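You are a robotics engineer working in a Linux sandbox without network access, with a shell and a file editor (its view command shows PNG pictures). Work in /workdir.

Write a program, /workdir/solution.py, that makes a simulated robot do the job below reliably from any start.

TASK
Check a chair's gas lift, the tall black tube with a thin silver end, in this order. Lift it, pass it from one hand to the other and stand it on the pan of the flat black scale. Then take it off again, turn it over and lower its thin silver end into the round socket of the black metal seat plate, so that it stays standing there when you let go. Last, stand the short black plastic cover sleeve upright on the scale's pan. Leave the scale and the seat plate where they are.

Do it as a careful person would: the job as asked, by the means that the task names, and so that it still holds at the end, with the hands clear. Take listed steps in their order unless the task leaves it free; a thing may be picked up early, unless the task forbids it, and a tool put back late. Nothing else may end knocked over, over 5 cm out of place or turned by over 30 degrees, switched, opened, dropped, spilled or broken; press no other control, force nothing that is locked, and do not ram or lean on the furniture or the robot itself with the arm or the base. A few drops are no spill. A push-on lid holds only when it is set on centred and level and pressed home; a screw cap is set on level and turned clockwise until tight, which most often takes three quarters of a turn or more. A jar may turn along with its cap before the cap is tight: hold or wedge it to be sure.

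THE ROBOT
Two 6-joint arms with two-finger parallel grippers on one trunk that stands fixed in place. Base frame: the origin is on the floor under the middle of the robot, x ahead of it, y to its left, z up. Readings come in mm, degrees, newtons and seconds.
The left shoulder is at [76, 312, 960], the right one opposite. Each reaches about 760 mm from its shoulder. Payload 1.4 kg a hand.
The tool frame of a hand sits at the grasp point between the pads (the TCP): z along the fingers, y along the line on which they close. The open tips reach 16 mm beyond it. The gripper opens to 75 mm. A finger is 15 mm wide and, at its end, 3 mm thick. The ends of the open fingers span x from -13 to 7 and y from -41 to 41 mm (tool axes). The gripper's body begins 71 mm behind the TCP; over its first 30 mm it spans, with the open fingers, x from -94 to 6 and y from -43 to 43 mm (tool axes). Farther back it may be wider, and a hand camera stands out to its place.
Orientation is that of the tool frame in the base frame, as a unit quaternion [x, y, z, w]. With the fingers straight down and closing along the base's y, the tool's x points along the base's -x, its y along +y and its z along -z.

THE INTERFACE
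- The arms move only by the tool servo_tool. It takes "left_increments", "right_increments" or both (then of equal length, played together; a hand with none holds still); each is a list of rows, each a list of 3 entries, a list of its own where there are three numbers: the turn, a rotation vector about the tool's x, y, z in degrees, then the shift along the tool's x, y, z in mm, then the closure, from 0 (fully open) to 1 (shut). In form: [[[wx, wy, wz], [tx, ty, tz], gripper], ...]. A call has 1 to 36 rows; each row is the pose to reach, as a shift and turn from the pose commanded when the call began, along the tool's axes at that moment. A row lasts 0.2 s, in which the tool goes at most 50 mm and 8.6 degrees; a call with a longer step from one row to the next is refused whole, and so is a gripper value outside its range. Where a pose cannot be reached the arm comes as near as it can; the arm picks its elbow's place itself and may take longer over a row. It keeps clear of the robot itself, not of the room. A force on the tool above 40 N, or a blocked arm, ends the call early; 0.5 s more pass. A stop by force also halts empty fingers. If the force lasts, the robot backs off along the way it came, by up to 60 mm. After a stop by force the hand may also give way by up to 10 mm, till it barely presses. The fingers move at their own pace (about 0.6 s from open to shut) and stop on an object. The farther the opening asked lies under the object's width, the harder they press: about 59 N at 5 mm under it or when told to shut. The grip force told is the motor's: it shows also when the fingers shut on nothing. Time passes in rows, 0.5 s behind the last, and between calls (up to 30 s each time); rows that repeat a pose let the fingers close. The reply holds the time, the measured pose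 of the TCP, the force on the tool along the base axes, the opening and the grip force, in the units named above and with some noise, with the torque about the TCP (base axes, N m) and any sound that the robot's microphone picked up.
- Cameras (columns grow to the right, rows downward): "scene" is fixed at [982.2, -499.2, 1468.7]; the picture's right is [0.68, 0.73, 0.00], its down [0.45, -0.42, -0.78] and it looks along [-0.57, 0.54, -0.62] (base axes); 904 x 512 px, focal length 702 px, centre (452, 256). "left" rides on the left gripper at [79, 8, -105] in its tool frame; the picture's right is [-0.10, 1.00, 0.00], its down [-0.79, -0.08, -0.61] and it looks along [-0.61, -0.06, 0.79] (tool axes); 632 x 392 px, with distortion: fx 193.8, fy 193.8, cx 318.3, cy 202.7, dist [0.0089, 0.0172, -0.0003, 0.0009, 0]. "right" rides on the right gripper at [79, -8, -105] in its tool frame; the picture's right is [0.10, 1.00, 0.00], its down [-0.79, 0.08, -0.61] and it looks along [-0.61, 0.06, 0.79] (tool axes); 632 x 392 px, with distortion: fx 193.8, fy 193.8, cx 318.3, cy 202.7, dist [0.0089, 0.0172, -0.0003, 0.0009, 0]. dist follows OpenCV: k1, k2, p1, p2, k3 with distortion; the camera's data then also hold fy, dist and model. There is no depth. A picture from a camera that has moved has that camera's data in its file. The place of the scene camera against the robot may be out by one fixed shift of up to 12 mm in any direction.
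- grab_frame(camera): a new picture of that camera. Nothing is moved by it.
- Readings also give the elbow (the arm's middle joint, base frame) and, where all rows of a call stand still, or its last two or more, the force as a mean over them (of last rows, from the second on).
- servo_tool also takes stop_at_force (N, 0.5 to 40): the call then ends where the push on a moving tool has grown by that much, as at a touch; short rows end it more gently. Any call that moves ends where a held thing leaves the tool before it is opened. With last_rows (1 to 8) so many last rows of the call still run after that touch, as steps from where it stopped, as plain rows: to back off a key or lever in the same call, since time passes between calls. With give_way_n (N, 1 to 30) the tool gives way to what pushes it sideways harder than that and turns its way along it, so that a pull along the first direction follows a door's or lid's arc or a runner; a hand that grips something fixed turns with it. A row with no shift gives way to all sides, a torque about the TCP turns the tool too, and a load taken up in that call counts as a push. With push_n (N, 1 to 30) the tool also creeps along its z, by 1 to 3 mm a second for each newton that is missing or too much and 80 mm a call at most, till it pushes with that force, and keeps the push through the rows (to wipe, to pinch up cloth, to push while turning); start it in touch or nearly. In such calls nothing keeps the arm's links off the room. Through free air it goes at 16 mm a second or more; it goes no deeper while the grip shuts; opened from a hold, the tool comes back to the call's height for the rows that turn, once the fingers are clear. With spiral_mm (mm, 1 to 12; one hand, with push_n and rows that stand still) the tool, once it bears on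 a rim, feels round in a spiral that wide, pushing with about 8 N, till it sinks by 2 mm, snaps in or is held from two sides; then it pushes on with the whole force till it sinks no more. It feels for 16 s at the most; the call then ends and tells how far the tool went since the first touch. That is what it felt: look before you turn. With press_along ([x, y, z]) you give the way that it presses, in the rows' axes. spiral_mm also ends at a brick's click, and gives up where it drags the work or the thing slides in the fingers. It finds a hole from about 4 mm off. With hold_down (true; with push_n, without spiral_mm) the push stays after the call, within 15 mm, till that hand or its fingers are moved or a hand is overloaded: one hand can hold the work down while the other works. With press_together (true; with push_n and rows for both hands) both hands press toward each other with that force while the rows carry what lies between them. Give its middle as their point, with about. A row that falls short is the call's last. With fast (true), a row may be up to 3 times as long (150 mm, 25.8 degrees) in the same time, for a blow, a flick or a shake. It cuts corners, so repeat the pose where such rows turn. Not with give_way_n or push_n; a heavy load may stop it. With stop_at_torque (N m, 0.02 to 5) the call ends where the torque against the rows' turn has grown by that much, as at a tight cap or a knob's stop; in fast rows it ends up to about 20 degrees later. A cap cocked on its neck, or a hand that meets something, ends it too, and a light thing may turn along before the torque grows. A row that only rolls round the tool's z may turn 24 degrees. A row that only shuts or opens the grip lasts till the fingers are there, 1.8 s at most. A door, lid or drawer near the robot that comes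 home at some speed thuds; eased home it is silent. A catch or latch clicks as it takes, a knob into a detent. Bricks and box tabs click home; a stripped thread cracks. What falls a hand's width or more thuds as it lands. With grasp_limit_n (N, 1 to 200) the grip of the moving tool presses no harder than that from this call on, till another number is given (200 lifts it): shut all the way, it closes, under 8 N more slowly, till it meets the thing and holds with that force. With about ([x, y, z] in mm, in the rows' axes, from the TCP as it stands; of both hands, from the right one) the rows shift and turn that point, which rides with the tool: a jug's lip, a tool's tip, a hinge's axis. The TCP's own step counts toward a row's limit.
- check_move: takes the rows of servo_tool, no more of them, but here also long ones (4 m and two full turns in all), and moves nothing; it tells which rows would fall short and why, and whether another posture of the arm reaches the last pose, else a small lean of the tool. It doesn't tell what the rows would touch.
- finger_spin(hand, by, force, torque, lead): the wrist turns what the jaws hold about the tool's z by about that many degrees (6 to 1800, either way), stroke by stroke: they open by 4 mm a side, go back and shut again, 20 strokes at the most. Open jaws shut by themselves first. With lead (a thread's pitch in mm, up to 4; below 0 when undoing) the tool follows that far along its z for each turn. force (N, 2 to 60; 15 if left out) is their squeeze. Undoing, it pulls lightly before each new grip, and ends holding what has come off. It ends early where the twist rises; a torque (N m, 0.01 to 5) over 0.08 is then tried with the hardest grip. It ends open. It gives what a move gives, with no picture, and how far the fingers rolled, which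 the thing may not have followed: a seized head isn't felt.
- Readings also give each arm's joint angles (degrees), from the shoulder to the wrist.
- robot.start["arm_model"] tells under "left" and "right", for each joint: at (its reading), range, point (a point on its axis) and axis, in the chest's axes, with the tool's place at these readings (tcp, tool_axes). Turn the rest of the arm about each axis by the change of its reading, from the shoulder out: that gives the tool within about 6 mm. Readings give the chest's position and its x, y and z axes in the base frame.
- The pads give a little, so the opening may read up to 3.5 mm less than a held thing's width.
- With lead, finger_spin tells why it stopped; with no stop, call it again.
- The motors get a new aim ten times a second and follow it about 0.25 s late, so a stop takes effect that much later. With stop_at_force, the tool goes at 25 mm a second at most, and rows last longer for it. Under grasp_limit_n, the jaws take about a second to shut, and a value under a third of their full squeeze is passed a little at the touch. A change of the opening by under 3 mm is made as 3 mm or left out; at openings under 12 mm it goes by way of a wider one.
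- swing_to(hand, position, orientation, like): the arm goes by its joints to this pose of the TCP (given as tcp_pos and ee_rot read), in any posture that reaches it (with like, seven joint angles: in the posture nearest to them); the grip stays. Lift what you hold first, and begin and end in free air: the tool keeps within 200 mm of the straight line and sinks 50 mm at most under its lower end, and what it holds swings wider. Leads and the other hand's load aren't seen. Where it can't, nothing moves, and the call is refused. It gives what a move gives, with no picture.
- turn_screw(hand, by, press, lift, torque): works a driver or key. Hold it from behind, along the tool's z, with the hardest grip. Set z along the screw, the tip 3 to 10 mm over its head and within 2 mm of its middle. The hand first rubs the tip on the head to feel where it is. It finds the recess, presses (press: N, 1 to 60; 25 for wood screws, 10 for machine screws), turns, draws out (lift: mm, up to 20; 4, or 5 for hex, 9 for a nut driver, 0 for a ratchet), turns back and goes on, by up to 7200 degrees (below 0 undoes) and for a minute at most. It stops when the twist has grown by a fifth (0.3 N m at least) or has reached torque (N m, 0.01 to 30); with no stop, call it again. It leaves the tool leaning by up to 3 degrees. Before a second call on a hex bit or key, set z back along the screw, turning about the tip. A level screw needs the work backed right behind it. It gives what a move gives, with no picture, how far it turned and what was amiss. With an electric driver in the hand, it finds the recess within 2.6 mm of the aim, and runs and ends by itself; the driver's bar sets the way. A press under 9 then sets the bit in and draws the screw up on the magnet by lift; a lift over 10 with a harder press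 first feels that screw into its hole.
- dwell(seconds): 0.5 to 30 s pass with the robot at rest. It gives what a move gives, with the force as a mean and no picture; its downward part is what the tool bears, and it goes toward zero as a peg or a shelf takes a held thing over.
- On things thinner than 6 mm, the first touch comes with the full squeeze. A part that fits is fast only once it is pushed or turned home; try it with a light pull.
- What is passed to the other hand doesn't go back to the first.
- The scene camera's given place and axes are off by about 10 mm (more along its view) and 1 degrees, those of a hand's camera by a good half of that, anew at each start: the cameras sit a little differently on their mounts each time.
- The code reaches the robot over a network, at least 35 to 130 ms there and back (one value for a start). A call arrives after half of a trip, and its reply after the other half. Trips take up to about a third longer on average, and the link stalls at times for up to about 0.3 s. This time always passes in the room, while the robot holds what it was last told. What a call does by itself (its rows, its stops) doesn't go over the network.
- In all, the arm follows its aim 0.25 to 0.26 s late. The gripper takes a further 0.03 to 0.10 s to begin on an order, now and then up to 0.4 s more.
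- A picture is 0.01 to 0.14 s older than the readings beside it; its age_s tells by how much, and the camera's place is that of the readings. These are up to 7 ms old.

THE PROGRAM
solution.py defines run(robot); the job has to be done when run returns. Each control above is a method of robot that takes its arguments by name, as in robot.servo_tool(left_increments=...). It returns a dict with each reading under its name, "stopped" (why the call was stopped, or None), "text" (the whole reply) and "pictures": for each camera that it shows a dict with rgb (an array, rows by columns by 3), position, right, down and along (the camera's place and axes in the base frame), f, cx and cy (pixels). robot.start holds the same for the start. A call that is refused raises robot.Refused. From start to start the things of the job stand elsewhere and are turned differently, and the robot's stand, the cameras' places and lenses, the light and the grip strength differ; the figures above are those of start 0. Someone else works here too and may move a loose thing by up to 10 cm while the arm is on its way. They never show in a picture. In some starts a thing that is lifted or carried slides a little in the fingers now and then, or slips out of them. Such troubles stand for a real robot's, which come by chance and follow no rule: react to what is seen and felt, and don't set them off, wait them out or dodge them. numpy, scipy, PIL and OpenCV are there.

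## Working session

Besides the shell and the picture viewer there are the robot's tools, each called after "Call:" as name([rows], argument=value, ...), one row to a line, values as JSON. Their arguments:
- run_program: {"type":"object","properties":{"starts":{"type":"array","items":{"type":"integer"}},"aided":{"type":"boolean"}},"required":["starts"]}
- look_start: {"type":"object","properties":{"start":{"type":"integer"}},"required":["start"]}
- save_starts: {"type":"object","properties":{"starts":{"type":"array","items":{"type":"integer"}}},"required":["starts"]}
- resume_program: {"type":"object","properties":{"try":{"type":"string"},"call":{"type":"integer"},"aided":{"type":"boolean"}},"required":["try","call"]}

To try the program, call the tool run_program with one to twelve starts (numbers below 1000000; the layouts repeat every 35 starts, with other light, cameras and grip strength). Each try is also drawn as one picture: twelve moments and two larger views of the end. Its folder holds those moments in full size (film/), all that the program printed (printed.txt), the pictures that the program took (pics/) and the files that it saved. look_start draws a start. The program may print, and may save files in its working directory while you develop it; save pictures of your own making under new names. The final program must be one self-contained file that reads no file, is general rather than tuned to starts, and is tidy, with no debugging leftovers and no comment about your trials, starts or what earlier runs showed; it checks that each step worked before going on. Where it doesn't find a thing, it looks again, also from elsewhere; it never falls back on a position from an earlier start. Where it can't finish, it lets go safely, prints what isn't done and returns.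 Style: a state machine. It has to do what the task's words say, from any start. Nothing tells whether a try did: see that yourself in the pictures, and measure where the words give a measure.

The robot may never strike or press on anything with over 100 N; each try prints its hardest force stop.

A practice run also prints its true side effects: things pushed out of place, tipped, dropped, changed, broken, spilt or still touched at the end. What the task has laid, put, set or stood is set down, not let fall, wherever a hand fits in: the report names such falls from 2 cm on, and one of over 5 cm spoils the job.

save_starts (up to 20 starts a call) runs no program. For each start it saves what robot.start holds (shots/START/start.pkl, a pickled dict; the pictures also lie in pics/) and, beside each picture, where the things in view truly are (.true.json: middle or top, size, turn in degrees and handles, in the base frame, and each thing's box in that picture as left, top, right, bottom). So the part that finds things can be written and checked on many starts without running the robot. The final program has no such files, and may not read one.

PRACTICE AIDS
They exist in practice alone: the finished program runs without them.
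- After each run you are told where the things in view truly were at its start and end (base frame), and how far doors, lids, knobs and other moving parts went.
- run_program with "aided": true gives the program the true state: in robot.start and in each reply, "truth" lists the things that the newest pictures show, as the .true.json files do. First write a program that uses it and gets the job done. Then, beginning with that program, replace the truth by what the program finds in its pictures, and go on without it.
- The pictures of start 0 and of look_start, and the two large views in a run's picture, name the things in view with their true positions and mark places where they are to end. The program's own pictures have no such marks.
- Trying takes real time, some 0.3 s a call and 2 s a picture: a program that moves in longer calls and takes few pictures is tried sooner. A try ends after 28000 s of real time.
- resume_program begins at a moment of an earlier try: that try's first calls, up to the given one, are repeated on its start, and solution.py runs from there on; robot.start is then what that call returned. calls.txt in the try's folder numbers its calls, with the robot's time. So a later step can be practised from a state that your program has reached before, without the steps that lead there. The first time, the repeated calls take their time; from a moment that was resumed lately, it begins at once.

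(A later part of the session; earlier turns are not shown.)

```bash
cd /workdir; cat src/e_world.py
```

```text
# ---------------------------------------------------------------- what stands where

AREA = (220, 988, -768, 640)
POLE = np.array([[0, 0, 860, 0, 0, 1600, 35.0]])
HALF_TURN, HEAD_DOWN, ON_ITS_SIDE = (pose(rot(turn)) for turn in ([0, 0, 180], [180, 0, 0], [0, 90, 0]))
NO_CAPSULES = np.zeros((0, 7))
PLAIN, LIKELY = 0.62, 0.45


def spun(place, spins):
    """A place turned about its own z axis by each of some angles."""
    S = np.tile(np.eye(4), np.shape(spins) + (1, 1))
    S[..., :3, :3] = turn_about(2, spins)
    return place @ S


def lying(shape, headings):
    """Poses of a round thing on its side, with its balance point over the origin."""
    return spun(pose(None, shape.RADIUS * UP), headings) @ ON_ITS_SIDE @ pose(None, -shape.BALANCE * UP)


def upright(T):
    return bool(abs(T[2, 2]) > 0.9)


def levelled(shape, T):
    """The nearest pose in which a thing truly stands or lies, and the point that it is turned about."""
    if upright(T):
        return turned(T, align(T[:3, 2], UP * np.sign(T[2, 2])), T[:3, 3]), T[:3, 3]
    middle = apply(T, shape.BALANCE * UP)
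    return turned(T, align(T[:3, 2], T[:3, 2] * [1, 1, 0]), middle), middle


def along(T, heights):
    """Points on the axis of a thing at poses T."""
    return T[..., None, :3, 3] + np.asarray(heights, float)[:, None] * T[..., None, :3, 2]


def slide_of(grip, mm):
    """A held thing may slide along the pads and swivel between them, but hardly anything else."""
    tight = min(mm, 4)
    return spread(mm, 0.12 * tight, 0.5 * mm, 0.08 * tight, 0.5 * mm, 0.1 * tight, about=-grip[:3, 3])


def unsure(body):
    return np.abs(body.root).max() > 3


class World:
    """The cameras and the things, kept up to date by fitting their outlines to pictures."""

    SHAPES = (Plate(), Scale(), Lift(), Cover())

    def __init__(self, robot, arms):
        self.robot, self.arms = robot, arms
        self.scene = Node(camera_pose(robot.start["pictures"]["scene"]), spread(10, 10, 10, 0.7, 0.7, 0.7))
        self.chest = Node(np.eye(4), shape=Chest())
        self.things, self.views, self.sightings = {}, {}, []
        xs, ys = np.arange(AREA[0], AREA[1], 10), np.arange(AREA[2], AREA[3], 10)
        self.cells = grid_of(xs, ys, [TABLE])
        self.bare, self.room = np.zeros((len(ys), len(xs)), bool), np.zeros((len(ys) + 2, len(xs) + 2))

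    def rest(self, shape, T, mm):
        """Note that a thing rests at about this pose."""
        self.things[type(shape)] = Node(T, self.play_of(shape, T, mm), shape=shape)
        return self.things[type(shape)]

    @contextmanager
    def supposing(self, body, T):
        """Plan as if a thing rested at another pose."""
        self.rest(body.shape, T, 1)
        try:
            yield
        finally:
            self.things[type(body.shape)] = body

    def forget(self, body):
        del self.things[type(body.shape)]

    def missing(self):
        return [shape for shape in self.SHAPES if type(shape) not in self.things]

    def play_of(self, shape, T, mm):
        """The ways in which a thing that rests at T may be off."""
        if shape.slab is not None:
            return spread(mm, mm, 0, 0, 0, mm / 2.5)
        if upright(T):
            lean = 0.7 * mm * (T[2, 2] < 0)
            return spread(mm, mm, 0, lean, lean, 0, about=shape.LENGTH * T[:3, 2])
        propped = mm * self.propped(shape, T)
        return spread(mm, mm, propped, propped / 2, propped / 2, mm / 2, about=shape.BALANCE * T[:3, 2])

    def loosen(self, body, mm):
        """Allow that a thing, at rest or held, has moved by some mm since it was seen."""
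        body.commit(self.play_of(body.shape, body.local(), mm) if body.parent is None else slide_of(body.local(), mm))

    def propped(self, shape, T):
        """Whether a fallen thing lies partly on a flat one."""
        return self.off_flats(along(T, np.linspace(0, 1.7, 6) * shape.BALANCE)).min() < 0

    def bulk(self, but=None):
        return np.concatenate([NO_CAPSULES] + [moved_capsules(body.world(), body.shape.capsules)
                                               for body in self.things.values() if body is not but])

    def beside(self, kind, points):
        """How far points lie outside a flat thing's footprint."""
        if kind not in self.things:
            return np.full(len(points), np.inf)
        body = self.things[kind]
        return (np.abs(apply(inverse(body.world()), points)[:, :2]) - body.shape.slab[:2]).max(1)

    def off_flats(self, points):
        return np.minimum(self.beside(Scale, points), self.beside(Plate, points))

    def seat(self, tip_height=Plate.FLOOR_HEIGHT):
        """The lift's pose head down over the socket, with its tip at a height over the table."""
        return pose(None, apply(self.things[Plate].world(), Plate.SOCKET) + (tip_height + Lift.LENGTH) * UP) @ HEAD_DOWN

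    def tip(self):
        """Where the lift's tip is, from the point of the table under the socket."""
        return apply(self.things[Lift].world(), Lift.LENGTH * UP) - apply(self.things[Plate].world(), Plate.SOCKET)

    def in_socket(self):
        return self.things[Lift].parent is None and np.linalg.norm(self.tip() - Plate.FLOOR_HEIGHT * UP) < 8

    def on_pan(self, body):
        T = inverse(self.things[Scale].world()) @ body.world()
        inside = np.abs(T[:3, 3] - Scale.PAN) < np.r_[Scale.PAN_SIZE / 2 - body.shape.RADIUS + 3, 5]
        return body.parent is None and T[2, 2] > 0.9 and inside.all()

    # -- pictures

    def view(self, camera, picture=None):
        """A picture, new unless one is given, with what the robot itself hides of it."""
        picture = picture or self.robot.grab_frame(camera=camera)["pictures"][camera]
        blockers = [POLE]
        for arm in self.arms.values():
            capsules = arm.capsules(arm.q) + [0, 0, 0, 0, 0, 0, 5]
            blockers.append(capsules[arm.LINKS] if arm.name == camera else capsules)
        view = View(picture, self.scene if camera == "scene" else self.arms[camera].mount, np.concatenate(blockers))
        if camera != "scene":
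            fingers, to_camera = Fingers(self.arms[camera].gap), inverse(view.node.local())
            for part in fingers.sides(fingers.BULK) + [fingers.BODY]:
                hull = cv2.convexHull(np.clip(view.pixels(apply(to_camera, part)), -2000, 2000).astype(np.int32))
                cv2.fillConvexPoly(view.clear, hull, 0)
                cv2.polylines(view.clear, [hull], True, 0, 5)
        return view

    def register_scene(self):
        """Pin the scene camera to the robot's own beam."""
        self.views = {"scene": self.view("scene")}
        sightings = [Sighting(self.views["scene"], self.chest)]
        search(sightings, [self.scene])
        refine(sightings, [self.scene])
        self.scene.commit(spread(3, 3, 3, 0.2, 0.2, 0.2))

    def calibrate_mount(self, arm, pictures):
        """Find a camera on its mount from its open fingers; gives how well they fit."""
        fingers = Node(np.eye(4), parent=arm.hand, shape=Fingers(arm.gap))
        sightings = [Sighting(View(picture, arm.mount), fingers) for picture in pictures]
        arm.mount.reset(arm.nominal_mount, arm.mount.root)
        search(sightings, [arm.mount], ((4, 1.0), (2, 0.5), (2, 0.25), (2, 0.1)), 6000)
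        refine(sightings, [arm.mount])
        arm.sample_view = self.view(arm.name, pictures[-1])
        return max(hits / count for hits, count, _ in (s.support() for s in sightings))

    def look(self, *cameras):
        """Take pictures and bring the hands and the things into line with them; gives what has been moved."""
        for arm in self.arms.values():
            if arm.load is not None:
                self.loosen(arm.load, min(0.3 + np.abs(arm.q - arm.seen_at).max() / 3, 4))
            arm.before_looking()
        self.views = {camera: self.view(camera) for camera in ("scene",) + cameras}
        moved = self.follow_up([self.views["scene"]])
        self.fit()
        more = self.follow_up(list(self.views.values())) if cameras else []
        if self.reconsider() or more:
            self.fit()
        return moved + more

    def sightings_of(self, body, views=None):
        others = [b for b in self.things.values() if type(b.shape) is not type(body.shape)]
        return [Sighting(view, body, others) for view in views or self.views.values()]

    def fit(self):
        bodies = list(self.things.values())
        self.sightings = [s for body in bodies for s in self.sightings_of(body)]
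        self.sightings = [s for s in self.sightings + self.sightings_of(self.chest, [self.views["scene"]]) if s.trace() > 6]
        loose = [body for body in bodies if body.parent is None and unsure(body)]
        for body in loose:
            search([s for s in self.sightings if s.body is body and s.view.node is self.scene], [body])
        unplaced = [arm.hand for arm in self.arms.values()]
        for arm in sorted(self.arms.values(), key=lambda a: a.load is not None):
            unplaced.remove(arm.hand)
            own = [s for s in self.sightings if (s.body.rides_on(arm.hand) or s.view.node.rides_on(arm.hand))
                   and not any(s.body.rides_on(hand) for hand in unplaced)]
            if own:
                anchors = [s for s in self.sightings if s.body in loose and s.view.node is self.scene]
                search(own + anchors, [arm.hand] + loose + [body for body in bodies if body is arm.load], WIDE_SEARCH, 5000)
        refine(self.sightings, [self.scene] + [arm.hand for arm in self.arms.values()] + bodies)
        self.scene.commit(spread(0.3, 0.3, 0.3, 0.02, 0.02, 0.02))
        for arm in self.arms.values():
            arm.after_looking()
        for body in bodies:
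            self.loosen(body, 0.4 if body.parent is None else 0.1)

    def shown(self, body, view):
        """The share of a thing's outline that a picture bears out; None where too little of it should show."""
        hits, count, lost = support(self.sightings_of(body, [view]))
        return hits / (count - 0.7 * lost) if count - 0.7 * lost > 25 else None

    def confirms(self, body, camera=None, share=0.55):
        """Whether one of the last pictures, or a camera's, clearly shows the thing where it is taken to be."""
        return any((self.shown(body, view) or 0) > share for name, view in self.views.items() if camera in (None, name))

    def follow_up(self, views):
        """Find again what none of the pictures shows in its place; gives what has been moved."""
        moved = []
        for body in list(self.things.values()):
            T, shape = body.world(), body.shape
            shares = {view: share for view in views if (share := self.shown(body, view)) is not None}
            astray = shares and max(shares.values()) < (0.35 if shape.slab is None else 0.65)
            if astray and body.parent is None and T[2, 2] > -0.9 and not unsure(body):
                places = [self.find(shape, view, apply(T, shape.BALANCE * UP), not upright(T))[1] for view in shares]
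                fit, place = max(((self.rating(Node(P, shape=shape), views), P) for P in places), key=lambda f: f[0])
                if fit > max(0.5, self.rating(body, views) + 0.2):
                    moved.append(self.rest(shape, place, 4).shape)
        return moved

    def reconsider(self):
        """Try whether a load has slid far in the fingers, or a flat thing lies the other way round."""
        changed = False
        for body in self.things.values():
            if body.parent is not None:
                rival = Node(body.local(), slide_of(body.local(), 16), body.parent, body.shape)
                search(self.sightings_of(rival), [rival], WIDE_SEARCH)
                refine(self.sightings_of(rival), [rival])
                root = slide_of(rival.local(), 2)
            elif body.shape.slab is not None:
                rival, root = Node(body.local() @ HALF_TURN, shape=body.shape), body.root
            else:
                continue
            if (support(self.sightings_of(rival)) - support(self.sightings_of(body))) @ [1, -0.5, 0.3] > 8:
                body.reset(rival.local(), root)
                changed = True
        return changed

    # -- searching

    def rating(self, body, views):
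        """The share of an outline that lies on edges; less where little of it shows or it isn't black."""
        sightings = self.sightings_of(body, views)
        if isinstance(body.shape, Lift) and not upright(body.world()):
            sightings += [Sighting(s.view, Node(body.world(), shape=Rod()), s.others) for s in sightings]
        hits, count, _ = support(sightings)
        dark = 1.0 if isinstance(body.shape, Scale) else min(1.0, 0.3 + max(blackness(view, body) for view in views))
        return hits / (count + 25) * dark

    def plausibility(self, shape, T):
        """Once the table is mapped, a lost thing is likelier on its bare part than beyond what is known."""
        if shape.slab is not None or not self.bare.any():
            return 0.0
        points = apply(T, shape.black)
        return np.where(self.elbow_room(points) > 0, 0.15, -0.12 * (self.off_flats(points) > 20)).mean()

    def ground(self, shape, spots):
        """The heights at which a thing could rest at spots; nan where another is in the way."""
        if shape.slab is not None:
            return np.where(self.beside(Plate if isinstance(shape, Scale) else Scale, spots) > 70, TABLE, np.nan)
        heights = TABLE + Scale.HEIGHT * (self.beside(Scale, spots) < 0)
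        return np.where(self.beside(Plate, spots) > (10 if isinstance(shape, Cover) else -45), heights, np.nan)

    def find(self, shape, view, near=None, fallen=False):
        """Search for a thing, all over or near a point; gives how well the best place fits, and its pose."""
        area = AREA if near is None else (near[0] - 128, near[0] + 127, near[1] - 128, near[1] + 127)
        two_ways = shape.slab is not None or fallen
        rests = lying(shape, np.arange(0, 180, 8)) if fallen else spun(np.eye(4), np.arange(0, 180 if two_ways else 1, 6))
        fits = [(0.0, np.eye(4))]
        for T in scan(view, shape, rests, area, lambda spots: self.ground(shape, spots)):
            middle = apply(T, shape.BALANCE * UP * fallen)
            for start in (T, turned(T, HALF_TURN[:3, :3], middle))[:1 + two_ways]:
                body = Node(start, np.c_[self.play_of(shape, start, 9), spread(0, 0, 3, 0, 0, 0)], shape=shape)
                sighting = self.sightings_of(body, [view])
                if fallen:
                    search(sighting, [body], tries=800)
                refine(sighting, [body], (6, 4, 2))
                place = raised(body.world(), -3 * body.z[-1])
                if fallen and not self.propped(shape, place):
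                    place, point = levelled(shape, place)
                    place = raised(place, TABLE + shape.RADIUS - point[2])
                fits.append((self.rating(body, [view]) + self.plausibility(shape, place), place))
        return max(fits, key=lambda fit: fit[0])

    def seek(self, shape, view):
        """Search a picture for a thing that may stand, lie or sit in the socket."""
        fits = [self.find(shape, view)]
        if isinstance(shape, Lift) and Plate in self.things:
            fits.append((self.rating(Node(self.seat(), shape=shape), [view]), self.seat()))
        if shape.slab is None and max(fit for fit, _ in fits) < 0.75:
            fits.append(self.find(shape, view, fallen=True))
        return max(fits, key=lambda fit: fit[0])

    # -- the table

    def map_table(self, view):
        """Note the cells that a picture shows to be bare table: those that look like most of it."""
        beside = self.off_flats(self.cells)
        seen = view.sees(self.cells, self.bulk() + [0, 0, 0, 0, 0, 0, 3]) & (beside > 0)
        seen &= apply(inverse(self.things[Scale].world()), self.cells)[:, 1] > -Scale.slab[1]
        near = seen & (beside < 150)
        if near.sum() > 80:
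            colours = np.log(cv2.blur(view.rgb, (3, 3))[view.index(view.project(self.cells))] + 8.0)
            off = colours - np.median(colours[near], axis=0)
            bright = off.mean(1)
            alike = (np.abs(bright + 0.1) < 0.45) & (np.abs(off - bright[:, None]).max(1) < 0.08)
            self.bare |= (seen & alike).reshape(self.bare.shape)
            self.room = 10 * cv2.distanceTransform(np.pad(cv2.medianBlur(self.bare.astype(np.uint8), 3), 1), cv2.DIST_L2, 5) - 5

    def elbow_room(self, points):
        """How far points lie from anything that is not known to be bare table."""
        index = np.rint((points[..., :2] - self.cells[0, :2]) / 10).astype(int) + 1
        index = np.clip(index, 0, np.array(self.room.shape[::-1]) - 1)
        return self.room[index[..., 1], index[..., 0]]
```

```bash
cd /workdir; cat src/f_plan.py src/g_hands.py
```

```text
# ---------------------------------------------------------------- choosing postures and ways

CLUTTER_HEIGHT, ENOUGH = 110.0, 15.0


def box_distance(capsules, T, low, high):
    """Distances from capsules to a box given in the frame T."""
    a, b = apply(inverse(T), capsules[..., :3]), apply(inverse(T), capsules[..., 3:6])
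    points = a[..., None, :] + np.linspace(0, 1, 6)[:, None] * (b - a)[..., None, :]
    outside = np.maximum(low - points, points - high)
    distance = np.linalg.norm(np.maximum(outside, 0), axis=-1) + np.minimum(outside.max(-1), 0)
    return distance.min(-1) - capsules[..., 6]


def capsule_distance(moving, fixed):
    """Distances from each moving capsule to the nearest fixed one."""
    m = moving[..., None, :]
    if len(fixed) == 0:
        return np.full(moving.shape[:-1], np.inf)
    return (segment_distance(m[..., :3], m[..., 3:6], fixed[:, :3], fixed[:, 3:6]) - m[..., 6] - fixed[:, 6]).min(-1)


def rooms(world, arm, q, load=None, gap=None, skip=None, other_q=None):
    """For each capsule of an arm at postures: the room to what is flat, and to everything else."""
    moving = arm.capsules(q, gap, load)
    fixed = [POLE, arm.other.capsules(arm.other.q if other_q is None else other_q) + [0, 0, 0, 0, 0, 0, 6]]
    below = np.minimum(moving[..., 2], moving[..., 5]) - moving[..., 6] - TABLE
    for body in world.things.values():
        if body not in (arm.load, skip) and (load is None or body.shape is not load[0]):
            fixed.append(moved_capsules(body.world(), body.shape.capsules))
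            if body.shape.slab is not None:
                below = np.minimum(below, box_distance(moving, body.world(), -body.shape.slab, body.shape.slab))
    room = capsule_distance(moving, np.concatenate(fixed))
    room[..., 2:] = np.minimum(room[..., 2:], box_distance(moving[..., 2:, :], np.eye(4), Chest.LOW, Chest.HIGH))
    ahead, behind = moving[..., arm.CAMERA:, None, :], moving[..., None, arm.LINKS, :]
    fold = segment_distance(ahead[..., :3], ahead[..., 3:6], behind[..., :3], behind[..., 3:6]) - ahead[..., 6] - behind[..., 6]
    room[..., arm.CAMERA:] = np.minimum(room[..., arm.CAMERA:], fold.min(-1))
    return below, room


def clearance(world, arm, q):
    """The least room round an arm and its load at postures."""
    return np.minimum(*rooms(world, arm, q, arm.carried())).min(-1)


def headroom(world, arm, q):
    """How far an arm and its load stay from what may stand where the table isn't known to be bare."""
    capsules = arm.capsules(q, load=arm.carried())[..., arm.LINKS.stop:, :]
    ends = capsules[..., :6].reshape(capsules.shape[:-1] + (2, 3))
    if Lift in world.things:
        room = np.maximum(ends[..., 2] - TABLE - CLUTTER_HEIGHT, world.elbow_room(ends))
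    else:
        room = ends[..., 2] - TABLE - Lift.LENGTH
    return (room.min(-1) - capsules[..., 6]).min(-1)


def find_way(world, arm, goal):
    """Postures that lead to the goal with room to spare, or None; less room is asked near both ends."""
    def room_at(q):
        return np.stack([clearance(world, arm, q), headroom(world, arm, q)], -1)

    def clear(a, b):
        q = between(a, b)
        away = np.abs(q[:, None] - ends).max(-1)
        need = (end_room - 3 + away[..., None] * [0.8, 1.5]).min(1)
        return (room_at(q) >= np.minimum(need, margins)).all()

    ends = np.array([arm.q, goal])
    end_room = room_at(ends)
    for margins in ((28, 10), (22, -np.inf), (12, -np.inf)):
        way = [goal] if clear(arm.q, goal) else detour(arm, goal, clear)
        if way:
            return way
    return None


def detour(arm, goal, clear, turns=700):
    """Grow trees of postures from both ends until they meet, and cut the way's corners."""
    random, start = np.random.default_rng(1), arm.q
    trees = [[[start]], [[goal]]]
    for turn in range(turns):
        grown, facing = trees[turn % 2], trees[1 - turn % 2]
        aim = start + random.uniform() * (goal - start) + random.normal(size=6) * min(8 + turn / 10, 50)
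        aim = np.clip(aim, arm.kin.low + 8, arm.kin.high - 8)
        branch = min(grown, key=lambda b: np.abs(b[-1] - aim).sum())
        aim = branch[-1] + (aim - branch[-1]) * min(1, random.uniform(8, 30) / np.abs(aim - branch[-1]).max())
        if ease_of(arm, aim, arm.carried()) < 4 or not clear(branch[-1], aim):
            continue
        grown.append(branch + [aim])
        other = min(facing, key=lambda b: np.abs(b[-1] - aim).sum())
        if clear(aim, other[-1]):
            way = grown[-1] + other[::-1] if turn % 2 == 0 else other + grown[-1][::-1]
            kept = [0]
            while kept[-1] < len(way) - 1:
                last = kept[-1]
                kept.append(next(k for k in range(len(way) - 1, last, -1) if k == last + 1 or clear(way[last], way[k])))
            return [way[k] for k in kept[1:]]
    return None


def grip_of(height, dip, depth=0.0, flipped=False):
    """The pose in the tool frame of an upright round thing, taken with dipped fingers.

    The grasp point is at a height and a depth beyond the thing's axis; flipped gives the grip
    that has dipped fingers when the thing is upside down."""
    R = (HEAD_DOWN[:3, :3] if flipped else np.eye(3)) @ tool_axes(0.0, dip)
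    return inverse(pose(R, [depth, 0, height]))


def raised(T, mm):
    T = np.array(T)
    T[..., 2, 3] += mm
    return T


def backed(T, mm):
    return T @ pose(None, [0, 0, -mm])


def ease_of(arm, q, load=None):
    """The degrees left to a joint limit, a straight elbow or a wrist that lines up two joints."""
    slack = np.minimum(arm.kin.slack(q), arm.kin.slack(q + arm.sag(q, load)))
    return np.min([slack, 78 - np.abs(q[..., 4]), (arm.kin.bend(q + arm.error[:6]) - 9.5) / 2.5], axis=0)


def ease(arm, T, load=None):
    """How easy tool poses are; below zero they are out of reach."""
    q, short = arm.posture_for(T)
    return np.minimum(ease_of(arm, q, load) - short / 2, ENOUGH)


def rate(world, arm, stages, cost=0.0, most=1200, **situation):
    """Score ways of doing something; each stage is (tool poses, load), with one pose for each way.

    A way gets marks up to ENOUGH for its ease, its room over what is flat and its room elsewhere,
    and each has to be above zero. Its score is what the marks lack, plus its cost, below zero.
    The fingers, the camera and the load need less room, and the load may rest on what is flat."""
    marks = np.zeros((3, len(stages[0][0])))
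    marks[0] = np.min([ease(arm, T, load) for T, load in stages], axis=0)
    order = np.argsort(np.where(marks[0] > 0, cost - marks[0], np.inf))[:most]
    marks[1:, order] = ENOUGH
    for T, load in stages:
        below, room = rooms(world, arm, arm.posture_for(T[order])[0], load, **situation)
        below[:, np.r_[arm.FINGERS, arm.CAMERA - 1, arm.CAMERA]] *= 4
        below[:, arm.LOAD] += 100
        room[:, arm.FINGERS] *= 1.5
        room[:, arm.LOAD] *= 2
        marks[1:, order] = np.minimum(marks[1:, order], np.min([below, room], axis=-1) / 2)
    return np.where((marks > 0).all(0), (marks - ENOUGH).sum(0) - cost, -np.inf)


def strain(arm, T):
    """A cost that favours straight wrists and short moves, and shuns postures in which the arm was held up."""
    q = arm.posture_for(T)[0]
    sore = sum(np.exp(-(np.abs(q - spot).max(-1) / 15) ** 2) for spot in arm.sore_spots)
    return 0.03 * np.abs(q[..., 4]) + 0.01 * np.abs(q - arm.q).max(-1) + 6 * sore


def lookout(world, arm, points, other_q):
    """A posture from which an arm's camera sees points well, across the scene camera's line of sight."""
    random, count, middle = np.random.default_rng(1), 8000, points.mean(0)
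    heading, dip = random.uniform(-180, 180, count), random.uniform(12, 70, count)
    sight, distance = tool_axes(heading, dip)[..., 2], random.uniform(200, 600, count)
    T = np.tile(np.eye(4), (count, 1, 1))
    T[:, :3, :3] = tool_axes(heading + random.uniform(-40, 40, count), dip + random.uniform(5, 40, count))
    eyes = middle - distance[:, None] * sight
    T[:, :3, 3] = eyes - T[:, :3, :3] @ arm.mount.local()[:3, 3]
    easy = ease(arm, T) > 8
    T, eyes, heading, distance = T[easy], eyes[easy], heading[easy], distance[easy]
    q = arm.posture_for(T)[0]
    other = arm.other.capsules(other_q, load=arm.other.carried())
    below, room = rooms(world, arm, q, other_q=other_q)
    room = np.min([below - 20, room, capsule_distance(arm.capsules(q), other) - 25], axis=(0, 2))
    local = np.einsum("nji,nkj->nki", (T @ arm.mount.local())[:, :3, :3], points - eyes[:, None])
    seen = arm.sample_view.clear[arm.sample_view.index(arm.sample_view.pixels(local))] > 0
    blockers = np.r_[other[:arm.CAMERA], world.bulk(arm.other.load)]
    blockers = blockers[(segment_distance(points[:, None], points[:, None], blockers[:, :3], blockers[:, 3:6]) > blockers[:, 6]).all(0)]
    gaps = segment_distance(eyes[:, None, None], points[None, :, None], blockers[:, :3], blockers[:, 3:6]) - blockers[:, 6]
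    score = (seen & (gaps.min(-1) > 8)).mean(1) ** 2 / (distance + 150) * (room > 32) * (headroom(world, arm, q) > 12)
    score *= 0.25 + np.abs(np.sin(np.radians(heading) - np.arctan2(*(middle - world.scene.world()[:3, 3])[1::-1])))
    return q[(score * (1 - np.abs(q - arm.q).max(-1) / 900)).argmax()] if score.any() else None


# ---------------------------------------------------------------- taking and putting

SPINS, LEANS = np.arange(-180, 180, 3.0), np.array([0, -6, 6, -12, 12.0])
STANDOFF, HOVER = 70.0, 50.0


def spins_for(T):
    """The turns about a thing's own axis from which a hand may come."""
    if upright(T):
        return SPINS
    down = T[:3, :3].T @ -UP
    return np.degrees(np.arctan2(down[1], down[0])) + np.r_[LEANS, -20, 20, -28, 28]


class Hands:
    """The skills that the job is made of."""

    PARKED = np.array([42, -15, 0, 85, 0, 0.0])

    def __init__(self, robot):
        self.robot = robot
        self.left, self.right = Arm(robot, "left"), Arm(robot, "right")
        self.left.other, self.right.other = self.right, self.left
        self.arms = (self.left, self.right)
        self.world = World(robot, {arm.name: arm for arm in self.arms})

    def mirrored(self, arm, q):
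        """A posture of the left arm, for either."""
        return np.array(q, float) * ([1] * 6 if arm is self.left else [-1, 1, 1, 1, -1, -1])

    def go(self, arm, q):
        """Move to a posture by a clear way, more gently with a load; an idle arm makes room if need be."""
        if np.abs(q - arm.q).max() < 1.5:
            return
        way = find_way(self.world, arm, q)
        if way is None and arm.other.load is None:
            aside = find_way(self.world, arm.other, self.mirrored(arm.other, self.PARKED))
            if aside is not None:
                arm.other.follow(aside)
                way = find_way(self.world, arm, q)
        if way is None:
            raise Trouble(f"the {arm.name} arm finds no clear way")
        arm.follow(way, *((32.0, 6.0) if arm.load is None else (24.0, 4.5)))

    def park(self, arm):
        self.go(arm, self.mirrored(arm, self.PARKED))

    def draw_back(self, arm):
        """Take a hand, with what it holds, straight away from what it is close to."""
        here = arm.hand.world()
        moves = [raised(here, HOVER), raised(backed(here, HOVER / 2), HOVER / 2)]
        for T in [backed(here, STANDOFF), backed(here, HOVER)] * (arm.load is None) + moves:
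            room = clearance(self.world, arm, np.array([arm.q, arm.posture_for(T)[0]]))
            if ease(arm, T, arm.carried()) > -3 and room[1] > min(room[0] - 3, 5):
                return arm.line(T)

    # -- looking

    def look(self, *arms):
        """Look with the scene camera and those of some arms; things that have gone astray are trouble."""
        for arm in self.arms:
            if arm.load is not None and not arm.holds():
                raise Trouble(f"the {arm.load.shape.name} has left the fingers")
        moved = self.world.look(*(arm.name for arm in arms))
        if moved:
            raise Trouble(f"the {moved[0].name} has been moved")

    def sight(self, body, arm, *watchers):
        """Look, and look again with an open mind, until an arm's camera bears out where a thing is."""
        for doubt, share in ((0, 0.58), (2.5, 0.52), (4, 0.45)):
            if doubt:
                arm.loosen(doubt)
                self.world.loosen(body, 4 * doubt)
            self.look(arm, *watchers)
            blind = self.world.shown(body, self.world.views[arm.name]) is None
            if self.world.confirms(body, None if blind or body.parent is not None else arm.name, share):
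                return
        if body.parent is None:
            self.world.forget(body)
        raise Trouble(f"the {body.shape.name} isn't seen where it should be")

    def watch(self, arm, points, other_q):
        """Bring an arm's camera to where it sees points, out of the way of a posture of the other arm."""
        q = lookout(self.world, arm, points, other_q)
        if q is not None:
            self.go(arm, q)

    # -- taking

    def rate_hold(self, arm, places, shape, grip, cost):
        """Score taking a thing with a grip, and lifting it, were it at each of some places."""
        T = places @ inverse(grip)
        stages = [(T, None), (backed(T, STANDOFF), None), (raised(T, HOVER), (shape, grip))]
        return rate(self.world, arm, stages, cost + strain(arm, T), gap=75, skip=self.world.things[type(shape)],
                    other_q=self.mirrored(arm.other, self.PARKED))

    def hold_for(self, arm, body, grips):
        """The best way for an arm to take a thing with one of some (grip, cost): score, grip, spin."""
        best, spins = (-np.inf, None, None), spins_for(body.world())
        for grip, cost in sorted(grips, key=lambda g: g[1]):
            if -cost > best[0]:
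                score = self.rate_hold(arm, spun(body.world(), spins), body.shape, grip, cost)
                best = max(best, (score.max(), grip, spins[score.argmax()]), key=lambda hold: hold[0])
        return best

    def close_on(self, arm, body, grip, spin):
        """Come up to a thing in steps, correcting by sight, and close the fingers on it."""
        def wish():
            return spun(body.world(), spin) @ inverse(grip)

        def goal(back):
            return arm.pose_at(arm.posture_for(backed(wish(), back))[0])

        def come_to(back, lead=0.0):
            T = goal(back)
            arm.line(shifted(T, lead), free=back > 0)
            miss = (arm.hand.world() - T)[:3, 3]
            if np.linalg.norm(miss) > 20:
                arm.sore_spots.append(arm.q)
                raise Trouble(f"the {arm.name} hand is held up")
            self.sight(body, arm, *watchers)
            if ease(arm, wish()) < -1:
                raise Trouble(f"the {body.shape.name} needs another grip")
            return miss

        width = 2 * (Lift.ROD if inverse(grip)[2, 3] > Lift.TUBE else body.shape.RADIUS)
        watchers = [arm.other] * (body.parent is not None)
        above = raised(goal(STANDOFF), HOVER)
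        if not watchers and gap_between(arm.hand.world(), above)[0] > 100 and ease(arm, above) > 2:
            if clearance(self.world, arm, arm.posture_for(above)[0]) > 25:
                self.go(arm, arm.posture_for(above)[0])
                self.look(arm)
        self.go(arm, arm.posture_for(goal(STANDOFF))[0])
        self.sight(body, arm, *watchers)
        come_to(32.0)
        lead = np.zeros(3)
        for tolerance in (3.5, 4.5, 6.0, 9.0):
            lead = np.clip(lead - 0.6 * come_to(0.0, lead), -5, 5)
            if gap_between(arm.hand.world(), goal(0.0))[0] < tolerance:
                break
            arm.line(goal(28.0))
        else:
            arm.sore_spots.append(arm.q)
            raise Trouble(f"the {arm.name} hand doesn't come to rest at the {body.shape.name}")
        arm.grip(1.0, grasp_limit_n=body.shape.SQUEEZE)
        if not width - 9 < arm.gap < width + 5:
            raise Trouble(f"the {arm.name} fingers didn't close on the {body.shape.name}")
        grip = inverse(arm.hand.world()) @ body.world()
        grip = turned(grip, align(grip[:3, 2], grip[:3, 2] * [1, 0, 1]), apply(grip, inverse(grip)[2, 3] * UP))
        grip[1, 3] = 0
        body.parent, arm.load = arm.hand, body
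        body.reset(grip, slide_of(grip, 2.0))

    def take(self, arm, body, grip, spin):
        self.park(arm.other)
        self.close_on(arm, body, grip, spin)
        play({arm: arm.shift_load(1.0)})
        arm.line(raised(arm.hand.world(), HOVER))
        self.sight(body, arm)

    # -- putting

    def place_for(self, arm, places, cost):
        """The best of some places for what an arm holds."""
        T, load = places @ inverse(arm.load.local()), arm.carried()
        stages = [(T, load), (raised(T, HOVER), load), (backed(T, STANDOFF), None)]
        score = rate(self.world, arm, stages, cost + strain(arm, T), gap=75)
        if not np.isfinite(score).any():
            raise Trouble(f"the {arm.name} arm has no place for the {arm.load.shape.name}")
        return places[score.argmax()]

    def put(self, arm, place):
        """Set what an arm holds down at a place, let go and draw back; gives the thing at rest."""
        body = arm.load
        self.go(arm, arm.posture_for(raised(place @ inverse(body.local()), HOVER))[0])
        self.sight(body, arm)
        arm.line(raised(place @ inverse(body.local()), 14))
        self.look(arm)
        self.touch_down(arm, place)
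        height = levelled(body.shape, place)[1][2]
        arm.hand.measured(levelled(body.shape, body.world())[1], height, 1.5)
        arm.after_looking()
        self.look(arm)
        T, point = levelled(body.shape, body.world())
        if gap_between(T, body.world())[1] > 3:
            arm.line(T @ inverse(body.local()), 6.0, free=False)
        return self.let_go(arm, raised(T, height - point[2]), 5)

    def touch_down(self, arm, place, depths=(9, 18, 28, 40)):
        """Lower a load onto a place until something bears it, and leave its weight to that."""
        body = arm.load
        for depth in depths:
            T = raised(place @ inverse(body.local()), -depth)
            arm.line(T, 7.0, free=False)
            if arm.hand.world()[2, 3] > T[2, 3] + 5:
                reached = shifted(place, levelled(body.shape, body.world())[1] - levelled(body.shape, place)[1])
                return play({arm: arm.shift_load(0.0, raised(reached @ inverse(body.local()), -1.5))})
        raise Trouble(f"nothing bears the {body.shape.name}")

    def let_go(self, arm, T, mm):
        """Open the fingers on a thing that rests within some mm of T, draw back and see that it stays."""
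        shape, arm.load = arm.load.shape, None
        body = self.world.rest(shape, T, mm)
        arm.grip(0.0)
        arm.loosen(0.8)
        arm.line(backed(arm.hand.world(), STANDOFF))
        self.sight(body, arm)
        return body
```

```bash
cd /workdir; cat src/h_job.py
```

```text
# ---------------------------------------------------------------- the job

# Grips, each with a cost. ROD_UP and ROD_DOWN take the tube so that the hand is at ease with that end up or down.
BY_THE_ROD = [(grip_of(235, dip, 6), cost) for dip, cost in ((40, 0), (28, 4), (52, 4))]
ROD_UP = [(grip_of(128, dip, depth), (dip - 18) / 3 - (depth + 2) / 2) for dip in (18, 30) for depth in (-2, -9)]
ROD_DOWN = [(grip_of(112, dip, depth, True), abs(dip - 18) / 4 - (depth + 2) / 2) for dip in (18, 11, 27) for depth in (-2, -9)]
ROUND_THE_COVER = [(grip_of(height, dip, depth), (45 - dip) / 10 + (3 - depth) / 4 + max(-14 - depth, 0) ** 2 / 12)
                   for height, dip in ((34, 45), (40, 34), (51, 26), (60, 21), (64.5, 18.5))
                   for depth in (3, -4, -10, -15, -19, -23, -26, -28)]
SURE_HOLD = -20.0


class Job(Hands):
    """A state machine: each state is a method that gives the next one.

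    Most of them return to decide, which goes by how things stand, so the work is taken up again
    at the right step after any trouble."""

    AGAINST_THE_ROOM = ([0, -10, -20, 15, 0, 0], [40, -10, -15, 25, 0, 0], [20, -5, -10, 40, 0, 0])
    OVER_THE_TABLE = ([-12, 8, -10, 85, 0, 0], [24, 12, -12, 85, 0, 0], [0, 30, -38, 85, 0, 0], [55, 0, -10, 85, 0, 0])
    MOST_STEPS, MOST_TROUBLES, MOST_FETCHES = 80, 14, 4

    def __init__(self, robot):
        super().__init__(robot)
        self.mishaps = (Trouble, robot.Refused, ArithmeticError, LookupError, ValueError)
        self.passed = self.weighed = self.seated = self.covered = False
        self.fetches = 0

    @property
    def lift(self):
        return self.world.things[Lift]

    @property
    def cover(self):
        return self.world.things[Cover]

    @property
    def holder(self):
        return next((arm for arm in self.arms if arm.load is not None), None)

    def run(self):
        state, troubles = self.survey, 0
        for _ in range(self.MOST_STEPS):
            try:
                state = state()
            except self.mishaps as trouble:
                print(f"Trouble in {state.__name__}: {trouble}")
                state, troubles = self.recover, troubles + 1
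            if state is None:
                return print("The gas lift is weighed and stands in the socket; the cover sleeve stands on the scale.")
            if troubles > self.MOST_TROUBLES:
                break
        self.give_up()

    def decide(self):
        world, arm = self.world, self.holder
        if world.missing():
            return self.search
        if not world.bare.any():
            return self.chart
        self.seated = self.weighed and world.in_socket()
        self.covered = self.covered and self.seated and world.on_pan(self.cover)
        if arm is None:
            return self.inspect if self.covered else self.take_cover if self.seated else self.take_lift
        if arm.load is self.cover:
            return self.stand_cover
        rod_down, height = arm.load.local()[0, 2] > 0, inverse(arm.load.local())[2, 3]
        if rod_down:
            return self.fetch_cover if self.weighed else self.lay_down
        if not self.passed:
            return self.pass_over if arm is self.left and height > Lift.TUBE else self.stand_aside
        return self.lay_down if self.weighed and abs(height - Lift.BALANCE) < 35 else self.weigh

    # -- finding things

    def survey(self):
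        """Calibrate the cameras and find the things in the scene camera's picture."""
        world = self.world
        world.register_scene()
        for shape in world.missing():
            fit, T = world.find(shape, world.views["scene"])
            if fit > PLAIN:
                world.rest(shape, T, 6)
        self.look()
        for arm in self.arms:
            pictures, postures = [self.robot.start["pictures"][arm.name]], list(self.AGAINST_THE_ROOM)
            while world.calibrate_mount(arm, pictures) < 0.88 and postures:
                self.go(arm, self.mirrored(arm, postures.pop()))
                pictures.append(self.robot.grab_frame(camera=arm.name)["pictures"][arm.name])
        self.look(*self.arms)
        return self.decide

    def search(self):
        """Look for what is missing with all cameras, from here and then from elsewhere."""
        world = self.world
        guesses = {shape: (LIKELY, None) for shape in world.missing()}
        for arm, q in [(None, None)] + [(arm, q) for q in self.OVER_THE_TABLE for arm in self.arms]:
            if arm is not None and arm.load is None:
                self.park(arm.other)
                self.go(arm, self.mirrored(arm, q))
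            self.look(*self.arms)
            for shape in world.missing():
                for view in world.views.values():
                    guesses[shape] = max(guesses[shape], world.seek(shape, view), key=lambda guess: guess[0])
                if guesses[shape][0] > PLAIN:
                    world.rest(shape, guesses[shape][1], 10)
            if not world.missing():
                break
        for shape in world.missing():
            if guesses[shape][1] is None:
                raise Trouble(f"the {shape.name} isn't to be found")
            world.rest(shape, guesses[shape][1], 10)
        self.look(*self.arms)
        return self.decide

    def chart(self):
        """Map the bare table, where the lift can be laid down for a new grip."""
        for q in self.OVER_THE_TABLE[:2]:
            for view in self.world.views.values():
                self.world.map_table(view)
            self.go(self.right, self.mirrored(self.right, q))
            self.look(self.right)
        self.world.map_table(self.world.views["right"])
        return self.decide

    # -- the gas lift

    def grips_for_the_socket(self):
        """ROD_DOWN, with the costs raised by how hard each grip makes it to reach the socket."""
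        seat = spun(self.world.seat(), SPINS)
        return [(grip, cost + ENOUGH - ease(self.right, seat @ inverse(grip), (self.lift.shape, grip)).max())
                for grip, cost in ROD_DOWN]

    def take_lift(self):
        left, right, stands = self.left, self.right, upright(self.lift.world())
        if self.passed:
            ways = [(right, self.grips_for_the_socket())] * (self.weighed and not stands)
            ways += [(right, ROD_UP), (right, ROD_DOWN), (left, ROD_UP), (left, ROD_DOWN)]
        else:
            ways = [(left, BY_THE_ROD)] * stands + [(left, ROD_UP), (right, ROD_UP), (left, ROD_DOWN), (right, ROD_DOWN)]
        for arm, grips in ways:
            _, grip, spin = self.hold_for(arm, self.lift, grips)
            if grip is not None:
                if arm is left:
                    self.passed = self.weighed = False
                self.take(arm, self.lift, grip, spin)
                return self.decide
        raise Trouble("no hand reaches the gas lift")

    def pan_places(self, shape, spins):
        """Places on the pan, and a cost that grows toward its edge."""
        spots = grid_of(*[np.linspace(-1, 1, 9) * (half - shape.RADIUS - 8) for half in Scale.PAN_SIZE / 2], [0])
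        places = [spun(pose(None, apply(self.world.things[Scale].world(), Scale.PAN + spot)), spins) for spot in spots]
        return np.concatenate(places), np.repeat(np.linalg.norm(spots, axis=1) / 5, len(spins))

    def pass_over(self):
        """The left hand holds the lift by its rod low over or near the scale, and the right one takes the tube."""
        world, giver, taker, lift, grip = self.world, self.left, self.right, self.lift, ROD_UP[0][0]

        def take_over(place, giver_q):
            T = spun(place, SPINS) @ inverse(grip)
            cost = strain(taker, T) - ease(taker, raised(T, -60), (lift.shape, grip))
            return rate(world, taker, [(T, None), (backed(T, STANDOFF), None)], cost, gap=75, skip=lift, other_q=giver_q)

        self.park(taker)
        places, cost = self.pan_places(lift.shape, SPINS[::2])
        score = rate(world, taker, [(places @ inverse(grip), (lift.shape, grip))], cost, skip=lift, other_q=self.PARKED)
        spot, options = places[score.argmax(), :3, 3], []
        for rise, nearer in ((65, 0), (105, 0), (65, 50), (85, 110)):
            place = pose(None, spot + rise * UP + nearer * unit((giver.kin.foot - spot) * [1, 1, 0]))
            T = spun(place, SPINS[::3]) @ inverse(lift.local())
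            cost = strain(giver, T) + rise / 10 + nearer / 12
            given = rate(world, giver, [(T, giver.carried()), (backed(T, STANDOFF), None)], cost)
            options += [(easy + take_over(place, q).max(), q) for easy, q in zip(given, giver.posture_for(T)[0]) if easy > -np.inf]
        best, q = max(options, key=lambda option: option[0], default=(-np.inf, None))
        if best == -np.inf:
            raise Trouble("the hands find no place to meet")
        self.go(giver, q)
        self.sight(lift, giver)
        self.close_on(taker, lift, grip, SPINS[take_over(lift.world(), giver.q).argmax()])
        giver.load = None
        play({giver: giver.shift_load(0.0), taker: taker.shift_load(1.0)})
        giver.grip(0.0)
        self.passed = True
        giver.line(backed(giver.hand.world(), STANDOFF))
        self.sight(lift, taker, giver)
        return self.decide

    def weigh(self):
        self.park(self.left)
        lift = self.put(self.right, self.place_for(self.right, *self.pan_places(self.lift.shape, SPINS)))
        self.right.wait(8)
        self.weighed = self.weighed or self.world.on_pan(lift)
        return self.decide

    def free_place(self, arm, stand, taker, grip):
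        """A place on the bare table for what an arm holds, where an arm can take it with another grip."""
        world, shape = self.world, arm.load.shape
        spots = world.cells[world.elbow_room(world.cells) > 30][::7 if stand else 2]
        places = np.tile(spun(np.eye(4), SPINS[::3]) if stand else lying(shape, np.arange(0, 360, 7.5)), (len(spots), 1, 1, 1))
        places[..., :3, 3] += spots[:, None]
        room = world.elbow_room(along(places, shape.BALANCE * np.array([0.1, 0.6, 1.1, 1.55, 2.35])))
        bulk_room = room[..., :4].min(-1)
        cost = np.maximum(100 - bulk_room, 0) / 8 + np.maximum(40 - room[..., 4], 0) / 15
        cost -= 2.0 * world.views["scene"].frames(places[..., :3, 3])
        if stand:
            cost = cost - ease(taker, places @ inverse(grip), (shape, grip)).max(1, keepdims=True)
            return self.place_for(arm, places.reshape(-1, 4, 4), cost.ravel())
        places, cost, fingers = places[bulk_room > 30], cost[bulk_room > 30], arm.load.local()[2, :3]
        spin = -np.degrees(np.arctan2(fingers[1], fingers[0]))
        laid = np.max([ease(arm, spun(places, spin + lean) @ inverse(arm.load.local()), arm.carried()) for lean in LEANS[:3]], axis=0)
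        taken = np.max([self.rate_hold(taker, spun(places, lean), shape, grip, cost - laid + abs(lean) / 3)
                        for lean in LEANS[:3]], axis=0)
        keep, cost = np.argsort(-taken)[:1500], laid - taken
        return self.place_for(arm, np.concatenate([spun(places[keep], spin + lean) for lean in LEANS]),
                              np.concatenate([cost[keep] + abs(lean) / 3 for lean in LEANS]))

    def stand_aside(self):
        """Stand the lift where the left hand can take it by the rod."""
        self.put(self.holder, self.free_place(self.holder, True, self.left, BY_THE_ROD[0][0]))
        return self.decide

    def lay_down(self):
        """Lay the lift on the table, to take it the other way round."""
        grip = min(self.grips_for_the_socket() if self.weighed else ROD_UP, key=lambda g: g[1])[0]
        self.put(self.holder, self.free_place(self.holder, False, self.holder, grip))
        return self.decide

    def insert(self):
        """Lower the rod into the socket, with the left camera watching, and let go."""
        arm, lift, world = self.right, self.lift, self.world
        T = spun(world.seat(), SPINS) @ inverse(lift.local())
        stages = [(raised(T, 75), arm.carried()), (T, None), (backed(T, STANDOFF), None)]
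        score = rate(world, arm, stages, strain(arm, T), gap=75, other_q=self.PARKED)
        if not np.isfinite(score).any():
            return self.lay_down
        spin = SPINS[score.argmax()]

        def goal(tip_height, aside=0.0):
            return shifted(spun(world.seat(tip_height), spin), aside) @ inverse(lift.local())

        points = along(world.seat(Plate.RIM_HEIGHT), np.linspace(30, Lift.LENGTH, 6))
        self.go(arm, arm.posture_for(goal(Plate.RIM_HEIGHT + HOVER))[0])
        self.watch(self.left, points, arm.posture_for(goal(Plate.RIM_HEIGHT))[0])
        self.sight(lift, *self.arms[::-1])
        self.find_socket(goal)
        for _ in range(3):
            arm.line(goal(Plate.FLOOR_HEIGHT - 3), 7.0, free=False)
            play({arm: arm.shift_load(0.0)})
            arm.tremble()
            self.look(*self.arms)
            if np.linalg.norm(world.tip() - Plate.FLOOR_HEIGHT * UP) < 5:
                self.let_go(arm, world.seat(), 1.5)
                return self.decide
        raise Trouble("the rod sticks in the socket")

    def find_socket(self, goal, pecks=24):
        """Aim the rod's tip by sight and dip it; where it meets the rim, try again a little to the side.

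        A tip that is pressed on the rim slides away from the shoulder, so the aim is a little short."""
        arm, world = self.right, self.world
        inward = unit((arm.kin.foot - world.seat()[:3, 3]) * [1, 1, 0])

        def postures(*heights):
            return [arm.posture_for(goal(Plate.RIM_HEIGHT + height, aside))[0] for height in heights]

        for peck in range(pecks):
            aside = 0.7 * inward + 0.7 * np.sqrt(peck) * turn_about(2, 137.5 * peck)[:, 0]
            for _ in range(5):
                arm.run_up(*postures(18, 5))
                if np.linalg.norm((world.tip() - aside)[:2]) < 1.5:
                    self.look(*self.arms)
                    if np.linalg.norm((world.tip() - aside)[:2]) < 0.7:
                        break
            arm.go_on(*postures(world.tip()[2] - Plate.RIM_HEIGHT, -11))
            self.look(*self.arms)
            if world.tip()[2] < Plate.RIM_HEIGHT - 4 and np.linalg.norm(world.tip()[:2]) < 6:
                return
        raise Trouble("the rod doesn't find the socket")

    # -- the cover sleeve

    def cover_hold(self):
        """The best way to take the cover sleeve once the lift is in the socket: arm, score, grip, spin."""
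        with self.world.supposing(self.lift, self.world.seat()):
            holds = [(arm, *self.hold_for(arm, self.cover, ROUND_THE_COVER)) for arm in self.arms]
        return max(holds, key=lambda hold: hold[1])

    def hook_for(self, grip):
        """The lift's pose, from the cover sleeve's place, with the rod leaning into it; None if out of reach."""
        arm, spot, leans = self.right, self.cover.world()[:3, 3], np.arange(0, 37, 3)
        outward, load = unit((spot - arm.kin.foot) * [1, 1, 0]), (self.lift.shape, grip)
        tips = [pose(rot(lean * np.cross(outward, UP)), lean / 6 * outward + (Cover.LENGTH - 20) * UP) for lean in leans]
        hooks = np.concatenate([spun(tip @ pose(None, Lift.LENGTH * UP) @ HEAD_DOWN, SPINS) for tip in tips])
        T = pose(None, spot) @ hooks @ inverse(grip)
        cost = np.repeat(leans / 2, len(SPINS)) + strain(arm, T)
        score = rate(self.world, arm, [(T, load), (raised(T, HOVER), load)], cost, skip=self.cover, other_q=self.PARKED)
        return hooks[score.argmax()] if np.isfinite(score).any() and self.fetches < self.MOST_FETCHES else None

    def nearer_spot(self, hook):
        """A spot on the bare table to which the cover sleeve can be drawn, and where it is easy to take."""
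        world, start, need = self.world, self.cover.world()[:3, 3], Cover.RADIUS + 8
        world.map_table(world.views["scene"])
        spots = world.cells[np.linalg.norm(world.cells - start, axis=1) < 220]
        spots = spots[(world.elbow_room(spots) > need) & (world.off_flats((spots + start) / 2) > need)][::3]
        if len(spots) == 0:
            return None
        shifts = np.array([pose(None, spot) for spot in spots])
        drawn = rate(world, self.right, [(shifts @ hook @ inverse(self.lift.local()), self.right.carried())],
                     np.linalg.norm(spots - start, axis=1) / 25, skip=self.cover, other_q=self.PARKED)
        places, cost = (shifts[:, None] @ spun(np.eye(4), SPINS)).reshape(-1, 4, 4), np.repeat(-drawn, len(SPINS))
        with world.supposing(self.lift, world.seat()):
            score = np.max([self.rate_hold(arm, places, self.cover.shape, grip_of(51, 26, -4), cost) for arm in self.arms], axis=0)
        return places[score.argmax(), :3, 3] if np.isfinite(score).any() else None

    def fetch_cover(self):
        """Where the cover sleeve stands too far off for a sure grip, hook the rod into it and draw it nearer."""
        arm, world, lift = self.right, self.world, self.lift
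        hook = self.hook_for(lift.local()) if self.cover_hold()[1] < SURE_HOLD else None
        end = None if hook is None else self.nearer_spot(hook)
        if end is None:
            return self.insert
        self.fetches += 1

        def goal(spot, rise=0.0):
            return shifted(hook, spot + rise * UP) @ inverse(lift.local())

        start = self.cover.world()[:3, 3]
        self.go(arm, arm.posture_for(goal(start, HOVER + 15))[0])
        self.watch(self.left, along(shifted(hook, start), np.linspace(130, 330, 5)), arm.posture_for(goal(start))[0])
        for rise in (HOVER - 12, 0.0):
            self.sight(lift, arm, self.left)
            arm.line(goal(self.cover.world()[:3, 3], rise), 8.0, free=rise > 0)
        self.look(*self.arms)
        tip = apply(lift.world(), Lift.LENGTH * UP) - self.cover.world()[:3, 3]
        if tip[2] > Cover.LENGTH - 8 or np.linalg.norm(tip[:2]) > Cover.RADIUS:
            raise Trouble("the rod isn't in the cover sleeve")
        self.park(self.left)
        arm.line(goal(end + 10 * unit(end - start)), 8.0)
        arm.line(goal(end), 6.0)
        arm.line(goal(end, HOVER + 15), 10.0)
        self.sight(world.rest(self.cover.shape, pose(None, end), 10), arm)
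        return self.decide

    def take_cover(self):
        arm, _, grip, spin = self.cover_hold()
        if grip is None:
            return self.unseat
        self.take(arm, self.cover, grip, spin)
        return self.decide

    def unseat(self):
        """No hand reaches the cover sleeve, so take the lift out of the socket again to fetch it."""
        _, grip, spin = self.hold_for(self.right, self.lift, [way for way in ROD_DOWN if self.hook_for(way[0]) is not None])
        if grip is None:
            raise Trouble("the cover sleeve is out of reach")
        self.take(self.right, self.lift, grip, spin)
        return self.decide

    def stand_cover(self):
        arm = self.holder
        self.put(arm, self.place_for(arm, *self.pan_places(self.cover.shape, SPINS)))
        self.covered = True
        return self.decide

    # -- the end, and trouble

    def inspect(self):
        """With the hands clear, see that both things still stand where they should."""
        for arm in self.arms:
            self.park(arm)
        self.look(*self.arms)
        for arm, body in ((self.right, self.lift), (self.left, self.cover)):
            if not self.world.confirms(body):
                self.watch(arm, along(body.world(), np.linspace(0.3, 1.5, 4) * body.shape.BALANCE), arm.other.q)
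                self.sight(body, arm)
                self.park(arm)
        return None if self.world.in_socket() and self.world.on_pan(self.cover) else self.decide

    def recover(self):
        """Let things come to rest, free the hands and see how things stand."""
        self.left.wait(5)
        for arm in self.arms:
            if arm.load is not None and not arm.holds():
                self.world.forget(arm.load)
                arm.load, arm.bearing = None, 0.0
        for arm in sorted(self.arms, key=lambda a: a.load is not None):
            if arm.load is not None:
                play({arm: arm.shift_load(1.0)})
            elif arm.closure:
                arm.grip(0.0)
            if self.world.missing() or clearance(self.world, arm, arm.q) < 25:
                self.draw_back(arm)
        self.look(*self.arms)
        return self.decide

    def give_up(self):
        """Set down what is held, take the hands away and tell what is left to do."""
        arm = self.holder
        if arm is not None:
            with suppress(*self.mishaps):
                grip = arm.load.local()
                self.put(arm, self.free_place(arm, arm.load.shape.LENGTH < 100, arm, grip))
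        if self.holder is not None:
            with suppress(*self.mishaps):
                self.touch_down(arm, arm.load.world(), np.arange(15, 400, 15))
            self.world.forget(arm.load)
            arm.load, arm.bearing = None, 0.0
        for arm in self.arms:
            with suppress(*self.mishaps):
                arm.grip(0.0)
                self.draw_back(arm)
                self.park(arm)
        steps = {"passing the gas lift from hand to hand": self.passed, "standing it on the scale": self.weighed,
                 "standing it in the socket": self.seated, "standing the cover sleeve on the scale": self.covered}
        print("Not done:", "; ".join(step for step, done in steps.items() if not done) or "the last check")


def run(robot):
    Job(robot).run()
```

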